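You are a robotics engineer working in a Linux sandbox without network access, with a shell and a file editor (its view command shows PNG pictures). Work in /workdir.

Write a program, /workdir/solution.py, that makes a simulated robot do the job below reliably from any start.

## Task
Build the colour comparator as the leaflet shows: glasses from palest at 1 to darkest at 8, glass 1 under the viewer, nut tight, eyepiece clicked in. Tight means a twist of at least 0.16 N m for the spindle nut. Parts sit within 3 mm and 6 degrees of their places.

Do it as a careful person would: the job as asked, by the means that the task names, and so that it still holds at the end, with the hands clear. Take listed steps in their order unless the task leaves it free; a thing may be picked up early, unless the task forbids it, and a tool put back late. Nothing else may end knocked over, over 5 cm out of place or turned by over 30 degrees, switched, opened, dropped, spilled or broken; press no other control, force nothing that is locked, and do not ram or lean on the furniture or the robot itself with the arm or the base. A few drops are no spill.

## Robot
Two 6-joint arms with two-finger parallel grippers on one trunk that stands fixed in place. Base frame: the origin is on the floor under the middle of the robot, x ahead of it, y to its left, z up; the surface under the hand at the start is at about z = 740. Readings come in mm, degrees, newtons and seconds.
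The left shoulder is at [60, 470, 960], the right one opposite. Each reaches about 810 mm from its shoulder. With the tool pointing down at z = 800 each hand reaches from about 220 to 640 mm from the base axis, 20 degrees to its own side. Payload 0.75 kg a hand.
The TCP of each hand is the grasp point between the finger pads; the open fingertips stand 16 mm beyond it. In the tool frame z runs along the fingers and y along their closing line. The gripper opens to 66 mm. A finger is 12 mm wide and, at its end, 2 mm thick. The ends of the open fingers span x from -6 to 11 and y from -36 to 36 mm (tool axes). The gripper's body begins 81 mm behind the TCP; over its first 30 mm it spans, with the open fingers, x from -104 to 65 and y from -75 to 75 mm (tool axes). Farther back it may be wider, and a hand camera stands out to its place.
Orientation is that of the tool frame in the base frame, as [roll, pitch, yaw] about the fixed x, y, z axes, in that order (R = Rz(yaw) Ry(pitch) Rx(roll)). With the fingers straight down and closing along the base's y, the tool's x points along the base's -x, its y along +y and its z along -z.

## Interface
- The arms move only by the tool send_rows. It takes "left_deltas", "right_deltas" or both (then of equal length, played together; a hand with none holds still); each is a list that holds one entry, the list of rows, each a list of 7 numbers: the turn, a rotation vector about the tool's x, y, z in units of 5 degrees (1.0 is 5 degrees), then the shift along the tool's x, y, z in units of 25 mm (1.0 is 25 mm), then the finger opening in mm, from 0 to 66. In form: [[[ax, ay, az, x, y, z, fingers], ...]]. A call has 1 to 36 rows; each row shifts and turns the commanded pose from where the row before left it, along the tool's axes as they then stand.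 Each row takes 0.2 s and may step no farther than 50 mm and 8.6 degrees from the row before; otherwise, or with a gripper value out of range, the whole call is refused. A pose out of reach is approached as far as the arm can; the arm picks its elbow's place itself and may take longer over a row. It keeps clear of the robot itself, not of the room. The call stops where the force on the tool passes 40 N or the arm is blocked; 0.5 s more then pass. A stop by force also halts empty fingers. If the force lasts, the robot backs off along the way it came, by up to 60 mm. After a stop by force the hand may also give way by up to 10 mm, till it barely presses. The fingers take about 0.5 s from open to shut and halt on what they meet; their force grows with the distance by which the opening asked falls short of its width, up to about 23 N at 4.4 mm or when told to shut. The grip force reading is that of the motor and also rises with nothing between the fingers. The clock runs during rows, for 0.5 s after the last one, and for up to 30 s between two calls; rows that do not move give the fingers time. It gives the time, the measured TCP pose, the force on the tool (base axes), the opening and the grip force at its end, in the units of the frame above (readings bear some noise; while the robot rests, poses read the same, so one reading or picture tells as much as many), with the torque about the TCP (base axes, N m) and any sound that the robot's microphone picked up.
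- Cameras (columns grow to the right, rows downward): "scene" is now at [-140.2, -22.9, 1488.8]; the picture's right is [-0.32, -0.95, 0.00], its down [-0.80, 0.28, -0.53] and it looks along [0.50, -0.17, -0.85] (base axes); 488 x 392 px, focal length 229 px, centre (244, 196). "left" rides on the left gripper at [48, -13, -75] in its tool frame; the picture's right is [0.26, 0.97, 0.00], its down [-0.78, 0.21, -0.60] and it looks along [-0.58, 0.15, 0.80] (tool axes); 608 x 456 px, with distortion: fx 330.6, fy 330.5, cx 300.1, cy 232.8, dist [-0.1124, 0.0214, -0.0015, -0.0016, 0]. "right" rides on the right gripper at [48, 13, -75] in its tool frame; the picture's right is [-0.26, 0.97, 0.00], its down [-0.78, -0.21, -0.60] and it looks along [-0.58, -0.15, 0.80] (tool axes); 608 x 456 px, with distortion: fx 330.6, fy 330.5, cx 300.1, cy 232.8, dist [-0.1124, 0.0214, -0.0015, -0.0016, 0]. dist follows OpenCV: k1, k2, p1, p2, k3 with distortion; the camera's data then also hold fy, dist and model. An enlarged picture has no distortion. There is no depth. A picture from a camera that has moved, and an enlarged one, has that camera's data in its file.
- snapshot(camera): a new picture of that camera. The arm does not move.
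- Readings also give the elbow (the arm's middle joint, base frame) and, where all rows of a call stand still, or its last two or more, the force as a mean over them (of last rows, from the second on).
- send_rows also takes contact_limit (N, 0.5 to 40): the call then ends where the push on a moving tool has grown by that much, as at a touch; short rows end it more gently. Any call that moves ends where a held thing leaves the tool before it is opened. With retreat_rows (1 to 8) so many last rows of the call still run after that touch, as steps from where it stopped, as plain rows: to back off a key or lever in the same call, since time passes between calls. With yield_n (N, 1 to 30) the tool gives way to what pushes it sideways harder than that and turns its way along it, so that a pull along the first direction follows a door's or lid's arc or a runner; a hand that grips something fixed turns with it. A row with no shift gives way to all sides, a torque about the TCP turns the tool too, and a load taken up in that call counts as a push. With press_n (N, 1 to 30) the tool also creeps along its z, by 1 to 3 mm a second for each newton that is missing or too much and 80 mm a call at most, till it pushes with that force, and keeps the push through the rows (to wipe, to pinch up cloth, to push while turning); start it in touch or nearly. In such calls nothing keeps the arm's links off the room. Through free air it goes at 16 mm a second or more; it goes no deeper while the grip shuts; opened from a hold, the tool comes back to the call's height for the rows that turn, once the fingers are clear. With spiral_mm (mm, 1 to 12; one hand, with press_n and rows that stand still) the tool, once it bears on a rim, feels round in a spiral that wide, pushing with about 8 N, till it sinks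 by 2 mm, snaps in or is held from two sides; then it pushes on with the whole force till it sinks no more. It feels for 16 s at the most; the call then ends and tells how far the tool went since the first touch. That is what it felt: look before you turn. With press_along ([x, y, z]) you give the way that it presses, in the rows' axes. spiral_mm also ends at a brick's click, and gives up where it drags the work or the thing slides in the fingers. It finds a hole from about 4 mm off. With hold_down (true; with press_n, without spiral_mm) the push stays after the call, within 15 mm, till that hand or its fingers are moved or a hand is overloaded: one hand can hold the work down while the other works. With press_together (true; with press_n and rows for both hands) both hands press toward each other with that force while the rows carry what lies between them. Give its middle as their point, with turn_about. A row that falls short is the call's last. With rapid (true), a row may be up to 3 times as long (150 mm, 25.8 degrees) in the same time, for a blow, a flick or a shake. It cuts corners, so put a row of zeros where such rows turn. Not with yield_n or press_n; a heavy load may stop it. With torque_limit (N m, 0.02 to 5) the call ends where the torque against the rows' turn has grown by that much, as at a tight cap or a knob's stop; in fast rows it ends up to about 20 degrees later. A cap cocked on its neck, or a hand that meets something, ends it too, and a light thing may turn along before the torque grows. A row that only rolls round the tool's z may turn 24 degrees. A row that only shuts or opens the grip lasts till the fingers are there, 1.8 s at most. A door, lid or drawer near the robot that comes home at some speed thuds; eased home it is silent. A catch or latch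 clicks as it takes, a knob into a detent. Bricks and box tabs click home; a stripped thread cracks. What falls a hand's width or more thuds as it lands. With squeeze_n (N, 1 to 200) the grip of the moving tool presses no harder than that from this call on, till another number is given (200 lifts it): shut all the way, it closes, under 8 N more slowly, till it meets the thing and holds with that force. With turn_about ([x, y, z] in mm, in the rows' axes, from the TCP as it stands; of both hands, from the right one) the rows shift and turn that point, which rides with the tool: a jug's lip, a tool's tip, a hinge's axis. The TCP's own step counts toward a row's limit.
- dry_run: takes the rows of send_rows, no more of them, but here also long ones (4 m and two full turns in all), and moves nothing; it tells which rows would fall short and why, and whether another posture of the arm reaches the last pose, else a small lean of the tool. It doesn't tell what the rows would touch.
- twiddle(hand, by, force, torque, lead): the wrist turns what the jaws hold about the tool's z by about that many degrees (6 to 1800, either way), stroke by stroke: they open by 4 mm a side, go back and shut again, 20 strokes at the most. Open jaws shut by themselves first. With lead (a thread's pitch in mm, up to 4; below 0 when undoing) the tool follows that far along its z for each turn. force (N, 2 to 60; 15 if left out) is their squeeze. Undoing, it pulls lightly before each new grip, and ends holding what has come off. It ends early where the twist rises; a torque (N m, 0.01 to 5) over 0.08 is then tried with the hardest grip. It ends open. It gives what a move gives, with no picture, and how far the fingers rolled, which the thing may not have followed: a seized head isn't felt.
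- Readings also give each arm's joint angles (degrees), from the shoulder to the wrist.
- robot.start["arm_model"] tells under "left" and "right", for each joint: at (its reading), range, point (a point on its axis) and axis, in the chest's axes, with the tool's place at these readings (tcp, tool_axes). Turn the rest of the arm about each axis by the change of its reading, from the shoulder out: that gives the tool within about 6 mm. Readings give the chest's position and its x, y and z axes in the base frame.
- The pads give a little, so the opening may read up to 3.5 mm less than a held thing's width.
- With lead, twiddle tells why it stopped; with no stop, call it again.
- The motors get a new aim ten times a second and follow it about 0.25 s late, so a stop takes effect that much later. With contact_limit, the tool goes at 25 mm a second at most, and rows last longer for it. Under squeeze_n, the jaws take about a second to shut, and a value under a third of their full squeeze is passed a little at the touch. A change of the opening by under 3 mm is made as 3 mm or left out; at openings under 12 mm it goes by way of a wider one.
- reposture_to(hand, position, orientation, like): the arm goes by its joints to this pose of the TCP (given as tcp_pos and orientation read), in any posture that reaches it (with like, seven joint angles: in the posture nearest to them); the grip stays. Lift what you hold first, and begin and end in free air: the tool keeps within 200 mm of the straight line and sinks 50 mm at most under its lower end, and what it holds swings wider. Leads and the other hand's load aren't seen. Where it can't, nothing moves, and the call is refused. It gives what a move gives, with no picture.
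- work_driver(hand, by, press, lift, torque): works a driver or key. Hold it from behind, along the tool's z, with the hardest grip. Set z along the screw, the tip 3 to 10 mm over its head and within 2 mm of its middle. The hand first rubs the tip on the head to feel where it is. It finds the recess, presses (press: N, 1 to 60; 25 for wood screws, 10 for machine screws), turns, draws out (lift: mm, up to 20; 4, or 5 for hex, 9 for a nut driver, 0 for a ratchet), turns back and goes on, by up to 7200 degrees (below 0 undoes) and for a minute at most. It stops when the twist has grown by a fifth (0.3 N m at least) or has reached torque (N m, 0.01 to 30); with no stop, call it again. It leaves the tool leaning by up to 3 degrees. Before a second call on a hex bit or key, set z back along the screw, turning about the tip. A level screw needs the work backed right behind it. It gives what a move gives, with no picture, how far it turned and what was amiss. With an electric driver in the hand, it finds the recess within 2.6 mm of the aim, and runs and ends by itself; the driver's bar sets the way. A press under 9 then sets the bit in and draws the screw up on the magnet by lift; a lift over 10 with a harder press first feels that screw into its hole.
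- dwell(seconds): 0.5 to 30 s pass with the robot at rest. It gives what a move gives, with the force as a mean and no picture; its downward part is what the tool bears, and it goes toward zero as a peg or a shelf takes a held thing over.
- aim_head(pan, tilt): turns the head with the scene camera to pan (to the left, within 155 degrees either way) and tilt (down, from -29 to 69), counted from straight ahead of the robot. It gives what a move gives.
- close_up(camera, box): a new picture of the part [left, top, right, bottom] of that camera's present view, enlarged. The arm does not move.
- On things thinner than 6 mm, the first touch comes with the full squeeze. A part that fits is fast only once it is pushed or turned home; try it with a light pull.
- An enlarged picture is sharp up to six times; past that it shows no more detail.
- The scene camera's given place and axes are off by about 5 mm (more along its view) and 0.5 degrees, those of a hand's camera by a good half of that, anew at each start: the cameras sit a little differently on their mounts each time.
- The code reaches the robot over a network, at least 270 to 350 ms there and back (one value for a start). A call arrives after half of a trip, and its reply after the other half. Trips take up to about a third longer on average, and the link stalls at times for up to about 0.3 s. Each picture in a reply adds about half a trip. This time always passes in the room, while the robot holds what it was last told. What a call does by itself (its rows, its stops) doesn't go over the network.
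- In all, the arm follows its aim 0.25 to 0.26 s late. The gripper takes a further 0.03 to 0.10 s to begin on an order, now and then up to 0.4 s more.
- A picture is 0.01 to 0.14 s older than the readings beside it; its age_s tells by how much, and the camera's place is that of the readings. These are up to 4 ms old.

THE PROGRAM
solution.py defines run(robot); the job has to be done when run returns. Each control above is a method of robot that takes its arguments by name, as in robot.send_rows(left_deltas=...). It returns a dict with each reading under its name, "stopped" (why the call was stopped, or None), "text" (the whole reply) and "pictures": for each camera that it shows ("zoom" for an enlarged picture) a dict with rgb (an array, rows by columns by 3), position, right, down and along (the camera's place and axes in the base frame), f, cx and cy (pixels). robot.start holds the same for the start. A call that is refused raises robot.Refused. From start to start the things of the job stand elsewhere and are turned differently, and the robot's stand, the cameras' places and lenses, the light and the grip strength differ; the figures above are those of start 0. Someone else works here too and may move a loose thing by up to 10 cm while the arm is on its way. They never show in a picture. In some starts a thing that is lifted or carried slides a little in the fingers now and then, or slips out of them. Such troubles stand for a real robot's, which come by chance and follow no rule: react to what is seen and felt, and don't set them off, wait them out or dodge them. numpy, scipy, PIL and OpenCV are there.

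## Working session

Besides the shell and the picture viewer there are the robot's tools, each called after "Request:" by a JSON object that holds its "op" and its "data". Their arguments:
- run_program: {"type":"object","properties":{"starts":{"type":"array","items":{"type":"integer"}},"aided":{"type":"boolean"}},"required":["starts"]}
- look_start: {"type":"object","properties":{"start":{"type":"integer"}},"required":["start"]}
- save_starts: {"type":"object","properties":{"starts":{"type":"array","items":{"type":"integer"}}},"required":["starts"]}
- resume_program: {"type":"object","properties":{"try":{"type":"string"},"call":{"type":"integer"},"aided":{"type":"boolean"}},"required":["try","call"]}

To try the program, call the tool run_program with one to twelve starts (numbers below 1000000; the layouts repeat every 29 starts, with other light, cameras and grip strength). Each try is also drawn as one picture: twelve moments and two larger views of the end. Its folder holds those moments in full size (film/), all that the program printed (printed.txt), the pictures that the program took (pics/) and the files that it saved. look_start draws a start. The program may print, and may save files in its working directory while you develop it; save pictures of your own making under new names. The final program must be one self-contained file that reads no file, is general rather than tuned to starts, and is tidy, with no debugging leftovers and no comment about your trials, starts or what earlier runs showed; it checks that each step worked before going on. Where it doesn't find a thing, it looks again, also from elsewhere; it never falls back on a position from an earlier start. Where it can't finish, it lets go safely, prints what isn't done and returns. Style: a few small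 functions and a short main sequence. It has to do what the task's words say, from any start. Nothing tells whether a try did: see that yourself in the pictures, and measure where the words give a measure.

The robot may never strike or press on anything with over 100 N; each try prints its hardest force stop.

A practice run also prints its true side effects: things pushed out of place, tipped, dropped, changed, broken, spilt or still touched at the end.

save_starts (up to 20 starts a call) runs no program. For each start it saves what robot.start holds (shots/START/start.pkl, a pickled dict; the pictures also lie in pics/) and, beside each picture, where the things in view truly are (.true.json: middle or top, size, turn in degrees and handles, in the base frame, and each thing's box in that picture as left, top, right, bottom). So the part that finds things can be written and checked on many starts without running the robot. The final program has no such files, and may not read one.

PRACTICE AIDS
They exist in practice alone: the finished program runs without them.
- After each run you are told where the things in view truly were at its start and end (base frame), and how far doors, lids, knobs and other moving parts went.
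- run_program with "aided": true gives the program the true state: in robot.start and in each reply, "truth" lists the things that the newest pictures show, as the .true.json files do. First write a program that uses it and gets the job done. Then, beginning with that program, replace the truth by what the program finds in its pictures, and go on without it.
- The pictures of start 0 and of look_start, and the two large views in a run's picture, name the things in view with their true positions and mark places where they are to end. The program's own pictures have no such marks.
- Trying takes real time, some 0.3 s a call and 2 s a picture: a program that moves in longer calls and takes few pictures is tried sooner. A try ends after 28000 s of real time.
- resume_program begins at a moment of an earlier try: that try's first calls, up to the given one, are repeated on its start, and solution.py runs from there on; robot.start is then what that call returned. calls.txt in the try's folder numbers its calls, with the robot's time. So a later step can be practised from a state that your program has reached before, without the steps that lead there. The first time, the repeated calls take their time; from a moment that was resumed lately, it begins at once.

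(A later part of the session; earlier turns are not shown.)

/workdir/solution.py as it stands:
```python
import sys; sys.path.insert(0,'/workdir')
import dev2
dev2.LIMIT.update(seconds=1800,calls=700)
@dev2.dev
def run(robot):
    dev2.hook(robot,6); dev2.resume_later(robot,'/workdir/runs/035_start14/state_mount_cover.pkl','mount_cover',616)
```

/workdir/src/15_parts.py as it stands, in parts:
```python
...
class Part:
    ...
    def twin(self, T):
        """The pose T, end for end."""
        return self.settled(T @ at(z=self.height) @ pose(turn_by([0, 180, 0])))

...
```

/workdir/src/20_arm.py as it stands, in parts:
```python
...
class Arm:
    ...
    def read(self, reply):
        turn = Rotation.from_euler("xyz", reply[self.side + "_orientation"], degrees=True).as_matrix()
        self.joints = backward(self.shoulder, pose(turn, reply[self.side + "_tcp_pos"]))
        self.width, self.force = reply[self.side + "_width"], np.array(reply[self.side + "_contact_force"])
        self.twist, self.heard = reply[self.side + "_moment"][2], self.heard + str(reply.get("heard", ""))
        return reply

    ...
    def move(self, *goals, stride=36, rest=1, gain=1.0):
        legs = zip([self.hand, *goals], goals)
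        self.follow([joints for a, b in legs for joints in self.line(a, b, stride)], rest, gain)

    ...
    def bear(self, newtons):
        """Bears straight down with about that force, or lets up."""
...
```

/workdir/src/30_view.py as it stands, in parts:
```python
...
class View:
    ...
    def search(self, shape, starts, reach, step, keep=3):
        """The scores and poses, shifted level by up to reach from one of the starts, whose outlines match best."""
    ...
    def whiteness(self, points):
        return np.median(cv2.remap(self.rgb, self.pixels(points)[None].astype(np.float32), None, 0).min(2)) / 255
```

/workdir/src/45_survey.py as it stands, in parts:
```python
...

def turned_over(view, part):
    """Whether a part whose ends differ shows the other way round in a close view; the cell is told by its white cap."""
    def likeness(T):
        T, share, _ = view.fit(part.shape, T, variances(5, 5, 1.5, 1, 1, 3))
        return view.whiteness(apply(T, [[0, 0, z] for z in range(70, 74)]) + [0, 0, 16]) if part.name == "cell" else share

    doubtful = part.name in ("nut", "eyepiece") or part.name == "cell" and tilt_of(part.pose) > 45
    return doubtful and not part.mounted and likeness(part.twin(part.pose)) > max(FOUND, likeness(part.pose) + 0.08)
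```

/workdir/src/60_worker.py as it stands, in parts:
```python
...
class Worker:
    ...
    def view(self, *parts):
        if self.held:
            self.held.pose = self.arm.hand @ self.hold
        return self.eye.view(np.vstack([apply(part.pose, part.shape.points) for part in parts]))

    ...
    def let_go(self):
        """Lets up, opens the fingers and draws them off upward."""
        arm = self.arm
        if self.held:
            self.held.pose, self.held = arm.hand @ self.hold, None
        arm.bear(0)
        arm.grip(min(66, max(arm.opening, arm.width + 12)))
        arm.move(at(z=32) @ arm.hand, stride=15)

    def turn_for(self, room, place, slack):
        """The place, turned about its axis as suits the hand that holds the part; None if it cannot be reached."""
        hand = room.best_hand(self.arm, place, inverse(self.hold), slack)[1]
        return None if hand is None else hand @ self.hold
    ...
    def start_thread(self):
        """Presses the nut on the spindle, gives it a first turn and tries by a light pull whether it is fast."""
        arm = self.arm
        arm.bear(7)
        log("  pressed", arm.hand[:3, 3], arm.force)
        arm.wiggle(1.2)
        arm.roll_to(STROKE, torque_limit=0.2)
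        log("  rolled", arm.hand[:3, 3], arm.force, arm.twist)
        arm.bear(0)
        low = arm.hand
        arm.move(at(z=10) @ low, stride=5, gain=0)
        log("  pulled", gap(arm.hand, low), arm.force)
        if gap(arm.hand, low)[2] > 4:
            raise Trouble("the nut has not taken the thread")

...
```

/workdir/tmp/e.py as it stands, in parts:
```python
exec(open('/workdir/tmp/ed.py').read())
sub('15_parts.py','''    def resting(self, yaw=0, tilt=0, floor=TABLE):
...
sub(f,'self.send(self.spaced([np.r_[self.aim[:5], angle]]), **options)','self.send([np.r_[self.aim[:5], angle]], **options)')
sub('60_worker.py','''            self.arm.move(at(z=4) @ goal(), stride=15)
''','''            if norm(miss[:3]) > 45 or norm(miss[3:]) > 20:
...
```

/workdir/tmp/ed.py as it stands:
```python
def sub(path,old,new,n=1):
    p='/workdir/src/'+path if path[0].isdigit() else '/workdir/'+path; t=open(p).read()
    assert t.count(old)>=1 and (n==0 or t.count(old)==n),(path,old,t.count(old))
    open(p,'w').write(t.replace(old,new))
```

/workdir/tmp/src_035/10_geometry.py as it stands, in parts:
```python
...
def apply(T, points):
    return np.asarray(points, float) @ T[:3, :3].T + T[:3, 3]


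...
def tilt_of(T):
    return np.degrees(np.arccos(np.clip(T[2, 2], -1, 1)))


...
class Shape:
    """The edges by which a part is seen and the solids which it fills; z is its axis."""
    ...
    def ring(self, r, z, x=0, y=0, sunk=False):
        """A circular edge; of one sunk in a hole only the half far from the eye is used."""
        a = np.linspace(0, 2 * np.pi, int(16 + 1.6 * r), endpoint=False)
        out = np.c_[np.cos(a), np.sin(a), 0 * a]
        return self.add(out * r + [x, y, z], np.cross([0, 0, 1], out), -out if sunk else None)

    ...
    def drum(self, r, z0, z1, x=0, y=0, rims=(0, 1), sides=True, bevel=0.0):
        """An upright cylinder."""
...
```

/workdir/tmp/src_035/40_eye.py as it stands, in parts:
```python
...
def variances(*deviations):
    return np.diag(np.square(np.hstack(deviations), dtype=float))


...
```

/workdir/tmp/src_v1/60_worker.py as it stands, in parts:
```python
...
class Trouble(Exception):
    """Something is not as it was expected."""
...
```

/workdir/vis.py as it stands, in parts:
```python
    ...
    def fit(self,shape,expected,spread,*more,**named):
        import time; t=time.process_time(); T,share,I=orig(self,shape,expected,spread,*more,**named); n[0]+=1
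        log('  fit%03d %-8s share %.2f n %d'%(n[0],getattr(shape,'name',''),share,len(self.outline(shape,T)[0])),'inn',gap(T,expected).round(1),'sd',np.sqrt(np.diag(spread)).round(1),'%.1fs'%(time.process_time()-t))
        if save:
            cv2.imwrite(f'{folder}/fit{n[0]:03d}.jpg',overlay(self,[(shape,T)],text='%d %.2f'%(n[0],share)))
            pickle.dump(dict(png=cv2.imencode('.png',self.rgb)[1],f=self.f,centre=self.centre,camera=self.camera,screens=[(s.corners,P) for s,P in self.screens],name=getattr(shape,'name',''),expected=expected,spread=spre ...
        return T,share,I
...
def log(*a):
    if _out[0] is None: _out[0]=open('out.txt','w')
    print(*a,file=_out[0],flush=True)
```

```bash
cd /workdir && cat > tmp/a.py <<'EOF'
exec(open('/workdir/tmp/ed.py').read())
s=open('/workdir/src/45_survey.py').read()
i=s.index('def turned_over')
s=s[:i]+'''def turned_over(view, part):
    """Whether a part whose ends differ shows the other way round; the cell is told by its white cap, the nut by its boss."""
    mark = Shape().drum(13.8, 3.7, 15, rims=[], sides=False).ring(8.6, 0) if part.name == "nut" else part.shape

    def likeness(T):
        T = view.fit(part.shape, T, variances(5, 5, 1.5, 1, 1, 3))[0]
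        if part.name == "cell":
            return view.whiteness(apply(T, [[0, 0, z] for z in range(70, 74)]) + [0, 0, 16])
        return sum(score for score, _ in view.search(mark, [T], 0, 0.4, 1)) or 0.42

    doubtful = part.name in ("nut", "eyepiece") or part.name == "cell" and tilt_of(part.pose) > 45
    return doubtful and not part.mounted and likeness(part.twin(part.pose)) > max(0.4, likeness(part.pose) + 0.08)
'''
open('/workdir/src/45_survey.py','w').write(s)
sub('60_worker.py','''        """Presses the nut on the spindle, gives it a first turn and tries by a light pull whether it is fast."""''','''        """Presses the nut on the spindle and gives it a first turn, so that it stays there."""''')
sub('60_worker.py','''        arm.bear(0)
        low = arm.hand
        arm.move(at(z=10) @ low, stride=5, gain=0)
        log("  pulled", gap(arm.hand, low), arm.force)
        if gap(arm.hand, low)[2] > 4:
            raise Trouble("the nut has not taken the thread")
''','')
EOF
python - < tmp/a.py; cat dev2.py | sed -n 1,75p; cat build.py; cat show.sh; (timeout 500 python mock.py 5 2>&1 | tail -5)
```

```text
"""dev harness: call counting, checkpoints, logging"""
import sys; sys.path.insert(0,'/workdir')
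from vis import *
import json,time
LIMIT=dict(seconds=600,calls=400)
class Watchdog(BaseException): pass
class Rec:
    def __init__(s,robot,n=0):
        s._r=robot; s.start=robot.start; s.Refused=robot.Refused; s.n=n; s.calls=[]; s.last=robot.start; s.t0=time.time()
    def __getattr__(s,n):
        if n.startswith('__'): raise AttributeError(n)
        def f(**k):
            if time.time()-s.t0>LIMIT['seconds'] or len(s.calls)>LIMIT['calls']: raise Watchdog('out of time')
            r=getattr(s._r,n)(**k); s.n+=1
            s.calls.append(dict(n=s.n,name=n,args=k,reply={a:b for a,b in r.items() if a!='pictures'}))
            if 'clock' in r: s.last=r
            if r.get('heard'): log('   [%d] HEARD'%s.n,r['heard'])
            if r.get('stopped'): log('   [%d] %s STOPPED: %s'%(s.n,n,r['stopped']))
            return r
        return f
class _P(pickle.Pickler):
    def persistent_id(s,o): return 'robot' if isinstance(o,Rec) else None
def save_state(rec,obj,name):
    with open(f'state_{name}.pkl','wb') as f: _P(f).dump((rec.n,obj))
    pickle.dump(rec.calls,open('calls.pkl','wb'))
    log('CHECKPOINT',name,'call',rec.n)
def load_state(rec,path):
    class U(pickle.Unpickler):
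        def persistent_load(s,p): return rec
    rec.n,obj=U(open(path,'rb')).load(); return obj
def truth_parts(start,parts):
    for f in glob.glob(f'/workdir/shots/{start}/pics/*.true.json'):
        for t in json.load(open(f))['things']:
            n=short(t['name'])
            if n: parts[n].pose=true_pose(t,parts[n])
def tr(reply,*names):
    for t in reply.get('truth',[]):
        if short(t['name']) in names: log('   truth',short(t['name']),t['centre'],'yaw',t['yaw'],'tilt',t['tilt'],t['foot_top_z'])
def dev(f):
    def run(robot):
        rec=Rec(robot); trace_fits(log=log)
        try: f(rec)
        except BaseException:
            import traceback; log(traceback.format_exc()); print('EXCEPTION',traceback.format_exc()[-300:])
        pickle.dump(rec.calls,open('calls.pkl','wb'))
    return run
def from_old(robot,path):
    """a Job from a state pickled with the first classes"""
    W=load_state(robot,path); job=Job(robot); old=W['right'].parts
    for w in job.workers:
        o=W[w.arm.side]
        for k in ('opening','offsets','aim','way','joints','width'): setattr(w.arm,k,getattr(o.arm,k))
        for k in ('mount','given_mount','spread','joints','lens'): setattr(w.eye,k,getattr(o.eye,k))
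    for n,p in job.parts.items(): p.pose=old[n].__dict__['pose']
    return job
def hook(robot,max_setbacks=4):
    """logs each step, saves a checkpoint after it, and stops after too many setbacks"""
    import vis
    attempt=Job.attempt
    def traced(self,step,*a):
        name=step.__name__+''.join('_'+str(getattr(x,'name',x)) for x in a)
        log('STEP',name,'clock',robot.last.get('clock'),'call',robot.n,'real %.0f cpu %.0f'%(time.time()-robot.t0,time.process_time()))
        def once(*b):
            if self.setbacks>max_setbacks and step.__name__!='withdraw': raise Watchdog('too many setbacks')
            return step(*b)
        ok=attempt(self,once,*a)
        tr(robot.last,*[x.name for x in a if isinstance(x,Part)],*{'turn_wheel':['wheel','base'],'tighten':['nut','wheel'],'click':['eyepiece'],'place_base':['base']}.get(step.__name__,[]))
        if step.__name__=='get_bearings': log('  offsets',[w.arm.offsets for w in self.workers],'head',gap(self.head_error@self.base.pose,self.base.pose),self.base.pose[:3,3],yaw_of(self.base.pose))
        if step.__name__!='withdraw':
            g=self.glance; save_state(robot,self,name)
        return ok
    Job.attempt=traced
def resume(robot,path,after):
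    """goes on with the steps that follow the step named after"""
    import vis
"""build.py [dev]: joins src/*.py into solution.py; dev adds the logging harness"""
import glob,re,sys
text='\n\n\n'.join(open(f).read().strip('\n') for f in sorted(glob.glob('/workdir/src/*.py')))+'\n'
text=''.join(l for l in text.splitlines(True) if not re.match(r'\s*log\(',l))
if sys.argv[1:]==['dev']:
    text+='''

import os, sys
if os.path.exists('/workdir/dev2.py'):
    sys.path.insert(0, '/workdir')
    import dev2, vis
    dev2.LIMIT.update(seconds=4200, calls=1500)
    @dev2.dev
    def run(robot):
        dev2.hook(robot, 9); vis.run(robot)
'''
compile(text,'solution.py','exec'); open('/workdir/solution.py','w').write(text); print(len(text.splitlines()),'lines')
#!/bin/sh
# brief log of a run
grep -v "^     lower\|^       \|^   find\|^  fit\|^CHECK" runs/$1/out.txt | cut -c1-170
The colour comparator is built.
5 calls 713 clock 1286 cpu 21
```

```bash
cd /workdir && python build.py dev && df -h /workdir | tail -1
```

```text
1644 lines
/dev/vda        252G  5.5G   76G   7% /
```

Request:
{"op": "run_program", "data": {"starts": [16,17,18,19,20,21,22,23,24,25,26,27]}}

```text
start 16: the program ran to its end; ended at 1473 s after 850 calls; force stops 0; side effects: none; picture: runs/038_start16/film.png
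truly, at the start (base frame, mm): comparator base middle [518.0, 46.0, 792.0], turned 10.0 degrees; daylight filter middle [413.0, -199.0, 746.0], turned -136.0 degrees; colour wheel middle [448.0, 336.0, 750.0], turned -12.0 degrees; white glass standard middle [374.0, 107.0, 747.0], turned 22.0 degrees; cream glass standard middle [376.0, 165.0, 747.0], turned -24.0 degrees; gold glass standard middle [618.0, 243.0, 747.0], turned 11.0 degrees; orange glass standard middle [454.0, 215.0, 747.0], turned 101.0 degrees; brown glass standard middle [298.0, -24.0, 747.0], turned -147.0 degrees; black glass standard middle [507.0, 198.0, 747.0], turned 6.0 degrees; wheel cover middle [557.0, -200.0, 748.0], turned -105.0 degrees; sample cell middle [328.0, -92.0, 777.0], turned 140.0 degrees; light shield middle [517.0, -345.0, 775.0], turned 20.0 degrees; prism viewer middle [322.0, -352.0, 753.0], turned 71.0 degrees; spindle nut middle [286.0, 156.0, 748.0], turned -165.0 degrees; eyepiece middle [428.0, -108.0, 754.0], turned -175.0 degrees
truly, at the end (base frame, mm): comparator base middle [399.0, 18.0, 792.0], turned 11.0 degrees; daylight filter middle [401.0, 18.0, 776.0], turned -105.0 degrees; colour wheel middle [360.0, 10.0, 795.0], turned 11.0 degrees; white glass standard middle [400.0, 18.0, 796.0], turned 54.0 degrees; yellow glass standard middle [368.0, -31.0, 796.0], turned 62.0 degrees; gold glass standard middle [336.0, -25.0, 796.0], turned -125.0 degrees; orange glass standard middle [319.0, 2.0, 796.0], turned 63.0 degrees; red glass standard middle [325.0, 33.0, 796.0], turned 60.0 degrees; brown glass standard middle [352.0, 51.0, 796.0], turned 143.0 degrees; black glass standard middle [383.0, 44.0, 796.0], turned -7.0 degrees; wheel cover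 middle [359.0, 11.0, 812.0], turned -83.0 degrees; light shield middle [448.0, 28.0, 810.0], turned 12.0 degrees; prism viewer middle [440.0, 26.0, 848.0], turned 12.0 degrees; spindle nut middle [360.0, 10.0, 828.0], turned -134.0 degrees; eyepiece middle [434.0, 25.0, 871.0], turned -79.0 degrees; blue-capped vial middle [335.0, -845.0, 756.0], turned -86.0 degrees
Trouble: the fingers do not get down round the eyepiece.
The colour comparator is built.

start 17: the program ran to its end; ended at 1577 s after 910 calls; force stops 0; side effects: none; picture: runs/038_start17/film.png
truly, at the start (base frame, mm): comparator base middle [523.0, 2.0, 792.0], turned 99.0 degrees; daylight filter middle [505.0, 261.0, 746.0], turned 134.0 degrees; colour wheel middle [557.0, 387.0, 750.0], turned -173.0 degrees; white glass standard middle [365.0, 87.0, 747.0], turned -169.0 degrees; cream glass standard middle [416.0, 152.0, 747.0], turned -74.0 degrees; yellow glass standard middle [362.0, 311.0, 747.0], turned 142.0 degrees; gold glass standard middle [419.0, 224.0, 747.0], turned -120.0 degrees; red glass standard middle [402.0, 34.0, 747.0], turned -74.0 degrees; brown glass standard middle [408.0, -101.0, 747.0], turned 104.0 degrees; black glass standard middle [495.0, 198.0, 747.0], turned -37.0 degrees; wheel cover middle [639.0, -240.0, 748.0], turned 124.0 degrees; sample cell middle [422.0, -276.0, 777.0], turned 17.0 degrees; light shield middle [308.0, -49.0, 775.0], turned -119.0 degrees; prism viewer middle [321.0, -215.0, 753.0], turned 55.0 degrees; spindle nut middle [294.0, 25.0, 748.0], turned 30.0 degrees; eyepiece middle [498.0, -210.0, 754.0], turned 34.0 degrees
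truly, at the end (base frame, mm): comparator base middle [439.0, -50.0, 792.0], turned 65.0 degrees; daylight filter middle [440.0, -48.0, 776.0], turned 150.0 degrees; colour wheel middle [422.0, -86.0, 795.0], turned 66.0 degrees; white glass standard middle [439.0, -48.0, 796.0], turned -171.0 degrees; cream glass standard middle [461.0, -71.0, 796.0], turned 0.0 degrees; yellow glass standard middle [460.0, -103.0, 796.0], turned 120.0 degrees; gold glass standard middle [437.0, -126.0, 796.0], turned -168.0 degrees; orange glass standard middle [405.0, -125.0, 796.0], turned -114.0 degrees; red glass standard middle [383.0, -101.0, 796.0], turned -94.0 degrees; brown glass standard middle [384.0, -69.0, 796.0], turned 89.0 degrees; black glass standard middle [407.0, -47.0, 796.0], turned -113.0 degrees; wheel cover middle [422.0, -86.0, 812.0], turned 99.0 degrees; light shield middle [461.0, -3.0, 810.0], turned -136.0 degrees; prism viewer middle [457.0, -11.0, 848.0], turned 63.0 degrees; spindle nut middle [422.0, -86.0, 828.0], turned 41.0 degrees; eyepiece middle [454.0, -17.0, 871.0], turned -57.0 degrees
Trouble: the wheel is not in the fingers.
Trouble: the white does not go in.
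The colour comparator is built.

start 18: the program ran to its end; ended at 989 s after 593 calls; force stops 0; side effects: none; picture: runs/038_start18/film.png
truly, at the start (base frame, mm): comparator base middle [516.0, 50.0, 792.0], turned -84.0 degrees; colour wheel middle [575.0, 274.0, 750.0], turned -90.0 degrees; white glass standard middle [359.0, 145.0, 747.0], turned -140.0 degrees; cream glass standard middle [395.0, 255.0, 747.0], turned -118.0 degrees; yellow glass standard middle [470.0, 201.0, 747.0], turned -141.0 degrees; gold glass standard middle [476.0, 290.0, 747.0], turned -57.0 degrees; orange glass standard middle [662.0, 258.0, 747.0], turned 7.0 degrees; red glass standard middle [426.0, 387.0, 747.0], turned -4.0 degrees; brown glass standard middle [401.0, 332.0, 747.0], turned 166.0 degrees; black glass standard middle [349.0, 41.0, 747.0], turned -52.0 degrees; wheel cover middle [581.0, -199.0, 748.0], turned 22.0 degrees; sample cell middle [454.0, -119.0, 777.0], turned -58.0 degrees; light shield middle [359.0, -362.0, 775.0], turned 140.0 degrees; prism viewer middle [407.0, -252.0, 753.0], turned -67.0 degrees; spindle nut middle [384.0, -120.0, 748.0], turned -3.0 degrees; eyepiece middle [497.0, -363.0, 754.0], turned -87.0 degrees
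truly, at the end (base frame, mm): comparator base middle [488.0, 58.0, 792.0], turned -71.0 degrees; colour wheel middle [474.0, 95.0, 795.0], turned -71.0 degrees; cream glass standard middle [456.0, 58.0, 796.0], turned -36.0 degrees; yellow glass standard middle [435.0, 82.0, 796.0], turned -151.0 degrees; gold glass standard middle [437.0, 114.0, 796.0], turned -92.0 degrees; orange glass standard middle [460.0, 135.0, 796.0], turned -150.0 degrees; red glass standard middle [492.0, 133.0, 796.0], turned -29.0 degrees; brown glass standard middle [514.0, 108.0, 796.0], turned 33.0 degrees; wheel cover middle [581.0, -199.0, 748.0], turned 22.0 degrees; sample cell middle [454.0, -119.0, 777.0], turned -58.0 degrees; light shield middle [359.0, -362.0, 775.0], turned 140.0 degrees; prism viewer middle [407.0, -252.0, 753.0], turned -67.0 degrees; spindle nut middle [384.0, -120.0, 748.0], turned -3.0 degrees; eyepiece middle [497.0, -363.0, 754.0], turned -87.0 degrees; blue-capped vial middle [385.0, -845.0, 756.0], turned -86.0 degrees; red-capped vial middle [460.0, -845.0, 756.0], turned -86.0 degrees
Trouble: the brown is not where it was.
Trouble: neither hand can bring the cover.
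Trouble: neither hand can bring the cover.
Trouble: neither hand can bring the cover.
Trouble: neither hand can bring the cover.
Trouble: neither hand can bring the cover.
Trouble: neither hand can bring the cover.
Trouble: neither hand can bring the cover.
Trouble: neither hand can bring the cover.
Not done: cover, nut, nut tight, cell, shield, viewer, eyepiece, eyepiece clicked in, viewer set straight

start 19: the program ran to its end; ended at 1318 s after 770 calls; force stops 0; side effects: none; picture: runs/038_start19/film.png
truly, at the start (base frame, mm): comparator base middle [459.0, -196.0, 792.0], turned 167.0 degrees; daylight filter middle [278.0, -202.0, 746.0], turned 90.0 degrees; colour wheel middle [525.0, 74.0, 750.0], turned -90.0 degrees; white glass standard middle [286.0, 259.0, 747.0], turned -167.0 degrees; yellow glass standard middle [289.0, 80.0, 747.0], turned 45.0 degrees; gold glass standard middle [383.0, -72.0, 747.0], turned 11.0 degrees; orange glass standard middle [336.0, -2.0, 747.0], turned 34.0 degrees; red glass standard middle [567.0, -16.0, 747.0], turned -31.0 degrees; brown glass standard middle [457.0, -72.0, 747.0], turned 117.0 degrees; black glass standard middle [396.0, 243.0, 747.0], turned -36.0 degrees; wheel cover middle [588.0, -380.0, 748.0], turned 93.0 degrees; sample cell middle [412.0, -422.0, 777.0], turned 78.0 degrees; light shield middle [415.0, -335.0, 775.0], turned 134.0 degrees; prism viewer middle [345.0, -522.0, 753.0], turned -52.0 degrees; spindle nut middle [294.0, -367.0, 748.0], turned -155.0 degrees; eyepiece middle [458.0, -538.0, 754.0], turned 143.0 degrees
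truly, at the end (base frame, mm): comparator base middle [459.0, -196.0, 792.0], turned 167.0 degrees; daylight filter middle [458.0, -195.0, 776.0], turned 58.0 degrees; colour wheel middle [498.0, -204.0, 795.0], turned 167.0 degrees; white glass standard middle [458.0, -194.0, 796.0], turned 162.0 degrees; cream glass standard middle [477.0, -169.0, 796.0], turned -87.0 degrees; yellow glass standard middle [508.0, -163.0, 796.0], turned 11.0 degrees; gold glass standard middle [534.0, -182.0, 796.0], turned 14.0 degrees; orange glass standard middle [540.0, -213.0, 796.0], turned 39.0 degrees; red glass standard middle [521.0, -240.0, 796.0], turned -121.0 degrees; brown glass standard middle [489.0, -245.0, 796.0], turned 94.0 degrees; black glass standard middle [463.0, -226.0, 796.0], turned -92.0 degrees; wheel cover middle [499.0, -204.0, 812.0], turned -19.0 degrees; light shield middle [409.0, -183.0, 810.0], turned 151.0 degrees; prism viewer middle [418.0, -185.0, 848.0], turned 169.0 degrees; spindle nut middle [498.0, -204.0, 828.0], turned -114.0 degrees; eyepiece middle [424.0, -186.0, 871.0], turned 125.0 degrees
Trouble: the cream is not where it was.
The colour comparator is built.

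start 20: the program ran to its end; ended at 1494 s after 870 calls; force stops 0; side effects: none; picture: runs/038_start20/film.png
truly, at the start (base frame, mm): comparator base middle [548.0, 50.0, 792.0], turned 85.0 degrees; daylight filter middle [409.0, 184.0, 746.0], turned -138.0 degrees; colour wheel middle [536.0, 289.0, 750.0], turned -47.0 degrees; white glass standard middle [412.0, -28.0, 747.0], turned 140.0 degrees; cream glass standard middle [305.0, 131.0, 747.0], turned -133.0 degrees; yellow glass standard middle [407.0, 408.0, 747.0], turned -20.0 degrees; gold glass standard middle [378.0, 359.0, 747.0], turned -40.0 degrees; red glass standard middle [298.0, 196.0, 747.0], turned -164.0 degrees; brown glass standard middle [419.0, 263.0, 747.0], turned 57.0 degrees; black glass standard middle [347.0, 485.0, 747.0], turned 23.0 degrees; wheel cover middle [520.0, -308.0, 748.0], turned 118.0 degrees; sample cell middle [369.0, 64.0, 777.0], turned 115.0 degrees; light shield middle [348.0, -28.0, 775.0], turned 172.0 degrees; prism viewer middle [374.0, -378.0, 753.0], turned 67.0 degrees; spindle nut middle [393.0, -85.0, 748.0], turned -98.0 degrees; eyepiece middle [408.0, -180.0, 754.0], turned 78.0 degrees
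truly, at the end (base frame, mm): comparator base middle [506.0, 144.0, 792.0], turned 60.0 degrees; daylight filter middle [507.0, 146.0, 776.0], turned -178.0 degrees; colour wheel middle [486.0, 110.0, 795.0], turned 60.0 degrees; white glass standard middle [507.0, 146.0, 796.0], turned -168.0 degrees; cream glass standard middle [526.0, 120.0, 796.0], turned -156.0 degrees; yellow glass standard middle [522.0, 89.0, 796.0], turned -9.0 degrees; gold glass standard middle [497.0, 68.0, 796.0], turned -135.0 degrees; orange glass standard middle [465.0, 73.0, 796.0], turned -94.0 degrees; red glass standard middle [446.0, 98.0, 796.0], turned -151.0 degrees; brown glass standard middle [450.0, 130.0, 796.0], turned 45.0 degrees; black glass standard middle [475.0, 150.0, 796.0], turned -12.0 degrees; wheel cover middle [486.0, 110.0, 812.0], turned -152.0 degrees; sample cell middle [533.0, 188.0, 800.0], turned 96.0 degrees; light shield middle [533.0, 188.0, 810.0], turned -159.0 degrees; prism viewer middle [528.0, 180.0, 848.0], turned 59.0 degrees; spindle nut middle [486.0, 110.0, 828.0], turned -118.0 degrees
Trouble: the base is not to be seen.
The colour comparator is built.

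start 21: the program ran to its end; ended at 1138 s after 675 calls; force stops 0; side effects: none; picture: runs/038_start21/film.png
truly, at the start (base frame, mm): comparator base middle [435.0, -90.0, 792.0], turned -90.0 degrees; daylight filter middle [306.0, 11.0, 746.0], turned -180.0 degrees; colour wheel middle [508.0, 215.0, 750.0], turned -66.0 degrees; white glass standard middle [350.0, 152.0, 747.0], turned -27.0 degrees; cream glass standard middle [339.0, 241.0, 747.0], turned 48.0 degrees; yellow glass standard middle [480.0, 96.0, 747.0], turned -171.0 degrees; gold glass standard middle [234.0, 354.0, 747.0], turned -61.0 degrees; orange glass standard middle [327.0, 368.0, 747.0], turned -153.0 degrees; red glass standard middle [343.0, 93.0, 747.0], turned -144.0 degrees; brown glass standard middle [323.0, -100.0, 747.0], turned 69.0 degrees; black glass standard middle [257.0, -226.0, 747.0], turned -177.0 degrees; wheel cover middle [453.0, -327.0, 748.0], turned 166.0 degrees; sample cell middle [315.0, -218.0, 777.0], turned 38.0 degrees; light shield middle [543.0, -203.0, 775.0], turned -166.0 degrees; prism viewer middle [310.0, -511.0, 753.0], turned -74.0 degrees; spindle nut middle [277.0, -88.0, 748.0], turned -171.0 degrees
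truly, at the end (base frame, mm): comparator base middle [435.0, -89.0, 792.0], turned -90.0 degrees; daylight filter middle [436.0, -91.0, 776.0], turned -179.0 degrees; colour wheel middle [436.0, -50.0, 795.0], turned -90.0 degrees; white glass standard middle [436.0, -92.0, 796.0], turned 73.0 degrees; cream glass standard middle [406.0, -79.0, 796.0], turned -40.0 degrees; yellow glass standard middle [394.0, -49.0, 796.0], turned 140.0 degrees; gold glass standard middle [406.0, -20.0, 796.0], turned 44.0 degrees; orange glass standard middle [436.0, -8.0, 796.0], turned -40.0 degrees; red glass standard middle [465.0, -20.0, 796.0], turned -148.0 degrees; wheel cover middle [436.0, -50.0, 812.0], turned -164.0 degrees; light shield middle [436.0, -142.0, 810.0], turned -175.0 degrees; prism viewer middle [436.0, -133.0, 848.0], turned -90.0 degrees; spindle nut middle [435.0, -49.0, 828.0], turned -154.0 degrees; eyepiece middle [436.0, -126.0, 871.0], turned -67.0 degrees
The colour comparator is built.

start 22: the program ran to its end; ended at 66 s after 82 calls; force stops 0; side effects: none; picture: runs/038_start22/film.png
truly, at the start (base frame, mm): comparator base middle [573.0, 32.0, 792.0], turned 166.0 degrees; daylight filter middle [572.0, 159.0, 746.0], turned -52.0 degrees; colour wheel middle [467.0, 277.0, 750.0], turned 113.0 degrees; white glass standard middle [334.0, 29.0, 747.0], turned 162.0 degrees; cream glass standard middle [398.0, 431.0, 747.0], turned 82.0 degrees; yellow glass standard middle [419.0, 506.0, 747.0], turned -35.0 degrees; gold glass standard middle [426.0, -99.0, 747.0], turned 131.0 degrees; orange glass standard middle [412.0, 93.0, 747.0], turned -66.0 degrees; red glass standard middle [679.0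, 336.0, 747.0], turned -87.0 degrees; brown glass standard middle [350.0, 201.0, 747.0], turned 128.0 degrees; black glass standard middle [573.0, 319.0, 747.0], turned 4.0 degrees; wheel cover middle [537.0, -138.0, 748.0], turned -80.0 degrees; sample cell middle [684.0, -176.0, 777.0], turned -32.0 degrees; light shield middle [593.0, -264.0, 775.0], turned 9.0 degrees; prism viewer middle [405.0, -328.0, 753.0], turned -83.0 degrees; spindle nut middle [390.0, 36.0, 748.0], turned 148.0 degrees
truly, at the end (base frame, mm): comparator base middle [573.0, 32.0, 792.0], turned 166.0 degrees; daylight filter middle [572.0, 159.0, 746.0], turned -52.0 degrees; colour wheel middle [467.0, 277.0, 750.0], turned 113.0 degrees; cream glass standard middle [398.0, 431.0, 747.0], turned 82.0 degrees; yellow glass standard middle [419.0, 506.0, 747.0], turned -35.0 degrees; gold glass standard middle [426.0, -99.0, 747.0], turned 131.0 degrees; orange glass standard middle [412.0, 93.0, 747.0], turned -66.0 degrees; red glass standard middle [679.0, 336.0, 747.0], turned -87.0 degrees; brown glass standard middle [350.0, 201.0, 747.0], turned 128.0 degrees; black glass standard middle [573.0, 319.0, 747.0], turned 4.0 degrees; wheel cover middle [537.0, -138.0, 748.0], turned -80.0 degrees; sample cell middle [684.0, -176.0, 777.0], turned -32.0 degrees; light shield middle [593.0, -264.0, 775.0], turned 9.0 degrees; prism viewer middle [405.0, -328.0, 753.0], turned -83.0 degrees; spindle nut middle [390.0, 36.0, 748.0], turned 148.0 degrees; eyepiece middle [531.0, -335.0, 754.0], turned -6.0 degrees
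Trouble: the base is not to be seen.
Trouble: the base is not to be seen.
Trouble: the base is not to be seen.
Trouble: the base is not to be seen.
Trouble: the base is not to be seen.
Trouble: the base is not to be seen.
Trouble: the base is not to be seen.
Trouble: the base is not to be seen.
EXCEPTION ,3],yaw_of(self.base.pose))
                                                                                                       ~~~~~~~~~~~~~~~^~~~~~~~~~~~~~~
ValueError: matmul: Input operand 1 does not have enough dimensions (has 0, gufunc core with signature (n?,k),(k,m?)->(n?,m?) requires 1)

start 23: the program ran to its end; ended at 1490 s after 867 calls; force stops 0; side effects: none; picture: runs/038_start23/film.png
truly, at the start (base frame, mm): comparator base middle [482.0, 3.0, 792.0], turned -92.0 degrees; daylight filter middle [319.0, -196.0, 746.0], turned 134.0 degrees; colour wheel middle [661.0, 218.0, 750.0], turned 82.0 degrees; white glass standard middle [636.0, -85.0, 747.0], turned -135.0 degrees; cream glass standard middle [358.0, 424.0, 747.0], turned -78.0 degrees; yellow glass standard middle [456.0, 140.0, 747.0], turned -17.0 degrees; gold glass standard middle [461.0, 235.0, 747.0], turned -153.0 degrees; orange glass standard middle [285.0, 26.0, 747.0], turned 124.0 degrees; red glass standard middle [377.0, 182.0, 747.0], turned -36.0 degrees; brown glass standard middle [350.0, 94.0, 747.0], turned 164.0 degrees; black glass standard middle [352.0, 225.0, 747.0], turned 2.0 degrees; wheel cover middle [449.0, -230.0, 748.0], turned 2.0 degrees; sample cell middle [591.0, -185.0, 777.0], turned 38.0 degrees; light shield middle [294.0, -91.0, 775.0], turned -96.0 degrees; prism viewer middle [369.0, -384.0, 753.0],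 turned 179.0 degrees; spindle nut middle [352.0, -86.0, 748.0], turned 98.0 degrees
truly, at the end (base frame, mm): comparator base middle [420.0, -69.0, 792.0], turned -77.0 degrees; daylight filter middle [421.0, -71.0, 776.0], turned 157.0 degrees; colour wheel middle [412.0, -31.0, 795.0], turned -77.0 degrees; white glass standard middle [421.0, -71.0, 796.0], turned -11.0 degrees; cream glass standard middle [389.0, -66.0, 796.0], turned 95.0 degrees; yellow glass standard middle [371.0, -40.0, 796.0], turned -26.0 degrees; gold glass standard middle [376.0, -8.0, 796.0], turned 114.0 degrees; orange glass standard middle [401.0, 11.0, 796.0], turned 118.0 degrees; red glass standard middle [433.0, 5.0, 796.0], turned -77.0 degrees; brown glass standard middle [452.0, -21.0, 796.0], turned -165.0 degrees; black glass standard middle [447.0, -53.0, 796.0], turned -59.0 degrees; wheel cover middle [411.0, -31.0, 812.0], turned 56.0 degrees; light shield middle [432.0, -119.0, 810.0], turned -111.0 degrees; prism viewer middle [430.0, -110.0, 848.0], turned -78.0 degrees; spindle nut middle [411.0, -30.0, 828.0], turned 175.0 degrees; eyepiece middle [428.0, -104.0, 871.0], turned -54.0 degrees
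The colour comparator is built.

start 24: the program ran to its end; ended at 1560 s after 912 calls; force stops 0; side effects: none; picture: runs/038_start24/film.png
truly, at the start (base frame, mm): comparator base middle [577.0, -85.0, 792.0], turned -80.0 degrees; daylight filter middle [434.0, -180.0, 746.0], turned -77.0 degrees; colour wheel middle [599.0, 211.0, 750.0], turned -81.0 degrees; white glass standard middle [424.0, 332.0, 747.0], turned 0.0 degrees; cream glass standard middle [589.0, 337.0, 747.0], turned -87.0 degrees; yellow glass standard middle [497.0, 104.0, 747.0], turned -87.0 degrees; gold glass standard middle [434.0, 100.0, 747.0], turned 23.0 degrees; orange glass standard middle [349.0, 298.0, 747.0], turned -172.0 degrees; red glass standard middle [545.0, 320.0, 747.0], turned 155.0 degrees; brown glass standard middle [461.0, 234.0, 747.0], turned -16.0 degrees; black glass standard middle [460.0, -18.0, 747.0], turned -86.0 degrees; wheel cover middle [638.0, -300.0, 748.0], turned -15.0 degrees; sample cell middle [450.0, -112.0, 777.0], turned -6.0 degrees; light shield middle [444.0, -241.0, 775.0], turned 13.0 degrees; prism viewer middle [439.0, -437.0, 753.0], turned -174.0 degrees; spindle nut middle [378.0, -16.0, 748.0], turned -146.0 degrees
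truly, at the end (base frame, mm): comparator base middle [455.0, -93.0, 792.0], turned -43.0 degrees; daylight filter middle [457.0, -94.0, 776.0], turned -28.0 degrees; colour wheel middle [427.0, -66.0, 795.0], turned -43.0 degrees; white glass standard middle [457.0, -94.0, 796.0], turned 150.0 degrees; cream glass standard middle [427.0, -107.0, 796.0], turned 131.0 degrees; yellow glass standard middle [397.0, -95.0, 796.0], turned -72.0 degrees; gold glass standard middle [384.0, -66.0, 796.0], turned -49.0 degrees; orange glass standard middle [395.0, -36.0, 796.0], turned 78.0 degrees; red glass standard middle [425.0, -23.0, 796.0], turned 121.0 degrees; brown glass standard middle [455.0, -35.0, 796.0], turned 14.0 degrees; wheel cover middle [426.0, -65.0, 812.0], turned -69.0 degrees; sample cell middle [493.0, -128.0, 800.0], turned 10.0 degrees; light shield middle [492.0, -128.0, 810.0], turned 0.0 degrees; prism viewer middle [485.0, -122.0, 848.0], turned -42.0 degrees; spindle nut middle [426.0, -65.0, 828.0], turned -169.0 degrees; eyepiece middle [480.0, -118.0, 871.0], turned 49.0 degrees
The colour comparator is built.

start 25: the program ran to its end; ended at 809 s after 413 calls; force stops 0; side effects: none; picture: runs/038_start25/film.png
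truly, at the start (base frame, mm): comparator base middle [468.0, -54.0, 792.0], turned -86.0 degrees; daylight filter middle [453.0, -270.0, 746.0], turned -132.0 degrees; colour wheel middle [610.0, 183.0, 750.0], turned -7.0 degrees; white glass standard middle [419.0, 270.0, 747.0], turned 67.0 degrees; yellow glass standard middle [350.0, 292.0, 747.0], turned -33.0 degrees; gold glass standard middle [434.0, 211.0, 747.0], turned -10.0 degrees; orange glass standard middle [512.0, 268.0, 747.0], turned 0.0 degrees; red glass standard middle [555.0, 279.0, 747.0], turned -59.0 degrees; brown glass standard middle [383.0, 90.0, 747.0], turned -158.0 degrees; black glass standard middle [598.0, -105.0, 747.0], turned 89.0 degrees; wheel cover middle [561.0, -270.0, 748.0], turned -87.0 degrees; sample cell middle [663.0, -169.0, 777.0], turned -117.0 degrees; light shield middle [491.0, -439.0, 775.0], turned 95.0 degrees; prism viewer middle [379.0, -402.0, 753.0], turned 90.0 degrees; spindle nut middle [348.0, -180.0, 748.0], turned -66.0 degrees; eyepiece middle [645.0, -425.0, 754.0], turned -83.0 degrees
truly, at the end (base frame, mm): comparator base middle [427.0, -92.0, 792.0], turned -69.0 degrees; daylight filter middle [428.0, -94.0, 776.0], turned -163.0 degrees; colour wheel middle [610.0, 183.0, 750.0], turned -7.0 degrees; white glass standard middle [419.0, 270.0, 747.0], turned 67.0 degrees; yellow glass standard middle [350.0, 292.0, 747.0], turned -33.0 degrees; gold glass standard middle [434.0, 211.0, 747.0], turned -10.0 degrees; orange glass standard middle [512.0, 268.0, 747.0], turned 0.0 degrees; red glass standard middle [555.0, 279.0, 747.0], turned -59.0 degrees; brown glass standard middle [383.0, 90.0, 747.0], turned -158.0 degrees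; wheel cover middle [561.0, -270.0, 748.0], turned -87.0 degrees; sample cell middle [663.0, -169.0, 777.0], turned -117.0 degrees; light shield middle [491.0, -439.0, 775.0], turned 95.0 degrees; prism viewer middle [379.0, -402.0, 753.0], turned 90.0 degrees; spindle nut middle [348.0, -180.0, 748.0], turned -66.0 degrees; eyepiece middle [645.0, -425.0, 754.0], turned -83.0 degrees
Trouble: the nut is not where it was.
Trouble: the nut is not where it was.
Trouble: the brown is not where it was.
Trouble: the brown is not where it was.
Trouble: neither hand can bring the cover.
Trouble: neither hand can bring the cover.
Trouble: the wheel is not where it was.
Trouble: the wheel is not where it was.
Trouble: the wheel is not where it was.
Trouble: the wheel is not where it was.
EXCEPTION     ~~~~^^^^^^^^^^^^
  File "/workdir/dev2.py", line 64, in once
    if self.setbacks>max_setbacks and step.__name__!='withdraw': raise Watchdog('too many setbacks')
                                                                 ^^^^^^^^^^^^^^^^^^^^^^^^^^^^^^^^^^^
dev2.Watchdog: too many setbacks

start 26: the program ran to its end; ended at 1351 s after 798 calls; force stops 0; side effects: none; picture: runs/038_start26/film.png
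truly, at the start (base frame, mm): comparator base middle [485.0, 160.0, 792.0], turned -90.0 degrees; daylight filter middle [360.0, 283.0, 746.0], turned 11.0 degrees; colour wheel middle [502.0, 414.0, 750.0], turned -82.0 degrees; white glass standard middle [339.0, 99.0, 747.0], turned 94.0 degrees; cream glass standard middle [318.0, 342.0, 747.0], turned -45.0 degrees; yellow glass standard middle [483.0, 301.0, 747.0], turned -143.0 degrees; gold glass standard middle [299.0, 168.0, 747.0], turned 32.0 degrees; orange glass standard middle [378.0, 159.0, 747.0], turned -52.0 degrees; red glass standard middle [620.0, 139.0, 747.0], turned -94.0 degrees; brown glass standard middle [631.0, 201.0, 747.0], turned -131.0 degrees; black glass standard middle [310.0, 428.0, 747.0], turned 18.0 degrees; wheel cover middle [588.0, -142.0, 748.0], turned 175.0 degrees; sample cell middle [511.0, -313.0, 777.0], turned -107.0 degrees; light shield middle [407.0, -179.0, 775.0], turned 158.0 degrees; prism viewer middle [302.0, -230.0, 753.0], turned -99.0 degrees; spindle nut middle [327.0, 215.0, 748.0], turned -168.0 degrees
truly, at the end (base frame, mm): comparator base middle [485.0, 160.0, 792.0], turned -90.0 degrees; daylight filter middle [485.0, 158.0, 776.0], turned -9.0 degrees; colour wheel middle [485.0, 200.0, 795.0], turned -90.0 degrees; white glass standard middle [485.0, 159.0, 796.0], turned 104.0 degrees; cream glass standard middle [456.0, 171.0, 796.0], turned -61.0 degrees; yellow glass standard middle [444.0, 200.0, 796.0], turned -113.0 degrees; gold glass standard middle [456.0, 230.0, 796.0], turned 7.0 degrees; orange glass standard middle [486.0, 242.0, 796.0], turned -52.0 degrees; red glass standard middle [515.0, 230.0, 796.0], turned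 -158.0 degrees; brown glass standard middle [527.0, 201.0, 796.0], turned 102.0 degrees; black glass standard middle [515.0, 171.0, 796.0], turned 73.0 degrees; wheel cover middle [485.0, 200.0, 812.0], turned 175.0 degrees; light shield middle [485.0, 109.0, 810.0], turned -172.0 degrees; prism viewer middle [485.0, 117.0, 848.0], turned -90.0 degrees; spindle nut middle [485.0, 200.0, 828.0], turned -123.0 degrees; eyepiece middle [485.0, 124.0, 871.0], turned -122.0 degrees
The colour comparator is built.

start 27: the program ran to its end; ended at 1410 s after 847 calls; force stops 0; side effects: none; picture: runs/038_start27/film.png
truly, at the start (base frame, mm): comparator base middle [535.0, -202.0, 792.0], turned -77.0 degrees; daylight filter middle [680.0, -178.0, 746.0], turned -44.0 degrees; colour wheel middle [586.0, 24.0, 750.0], turned 87.0 degrees; white glass standard middle [432.0, -54.0, 747.0], turned 171.0 degrees; cream glass standard middle [458.0, 44.0, 747.0], turned 104.0 degrees; yellow glass standard middle [429.0, 1.0, 747.0], turned 102.0 degrees; gold glass standard middle [427.0, 277.0, 747.0], turned -158.0 degrees; orange glass standard middle [345.0, -131.0, 747.0], turned -63.0 degrees; red glass standard middle [512.0, 135.0, 747.0], turned -39.0 degrees; brown glass standard middle [367.0, -35.0, 747.0], turned -59.0 degrees; black glass standard middle [402.0, -109.0, 747.0], turned 161.0 degrees; wheel cover middle [588.0, -528.0, 748.0], turned -6.0 degrees; sample cell middle [390.0, -234.0, 777.0], turned -47.0 degrees; light shield middle [384.0, -338.0, 775.0], turned 176.0 degrees; prism viewer middle [365.0, -573.0, 753.0], turned -143.0 degrees; spindle nut middle [448.0, -371.0, 748.0], turned -28.0 degrees
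truly, at the end (base frame, mm): comparator base middle [532.0, -204.0, 792.0], turned -75.0 degrees; daylight filter middle [532.0, -206.0, 776.0], turned 31.0 degrees; colour wheel middle [521.0, -166.0, 795.0], turned -75.0 degrees; white glass standard middle [531.0, -206.0, 796.0], turned 158.0 degrees; cream glass standard middle [500.0, -202.0, 796.0], turned 53.0 degrees; yellow glass standard middle [480.0, -176.0, 796.0], turned 60.0 degrees; gold glass standard middle [485.0, -144.0, 796.0], turned 163.0 degrees; orange glass standard middle [511.0, -125.0, 796.0], turned -8.0 degrees; red glass standard middle [542.0, -129.0, 796.0], turned -69.0 degrees; brown glass standard middle [561.0, -155.0, 796.0], turned -53.0 degrees; black glass standard middle [557.0, -186.0, 796.0], turned 160.0 degrees; wheel cover middle [521.0, -165.0, 812.0], turned 80.0 degrees; sample cell middle [545.0, -254.0, 800.0], turned -29.0 degrees; light shield middle [545.0, -254.0, 810.0], turned -157.0 degrees; prism viewer middle [542.0, -245.0, 848.0], turned -75.0 degrees; spindle nut middle [521.0, -165.0, 828.0], turned 165.0 degrees
Trouble: the filter does not go in.
Trouble: the fingers have not shut on the nut.
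The colour comparator is built.
```

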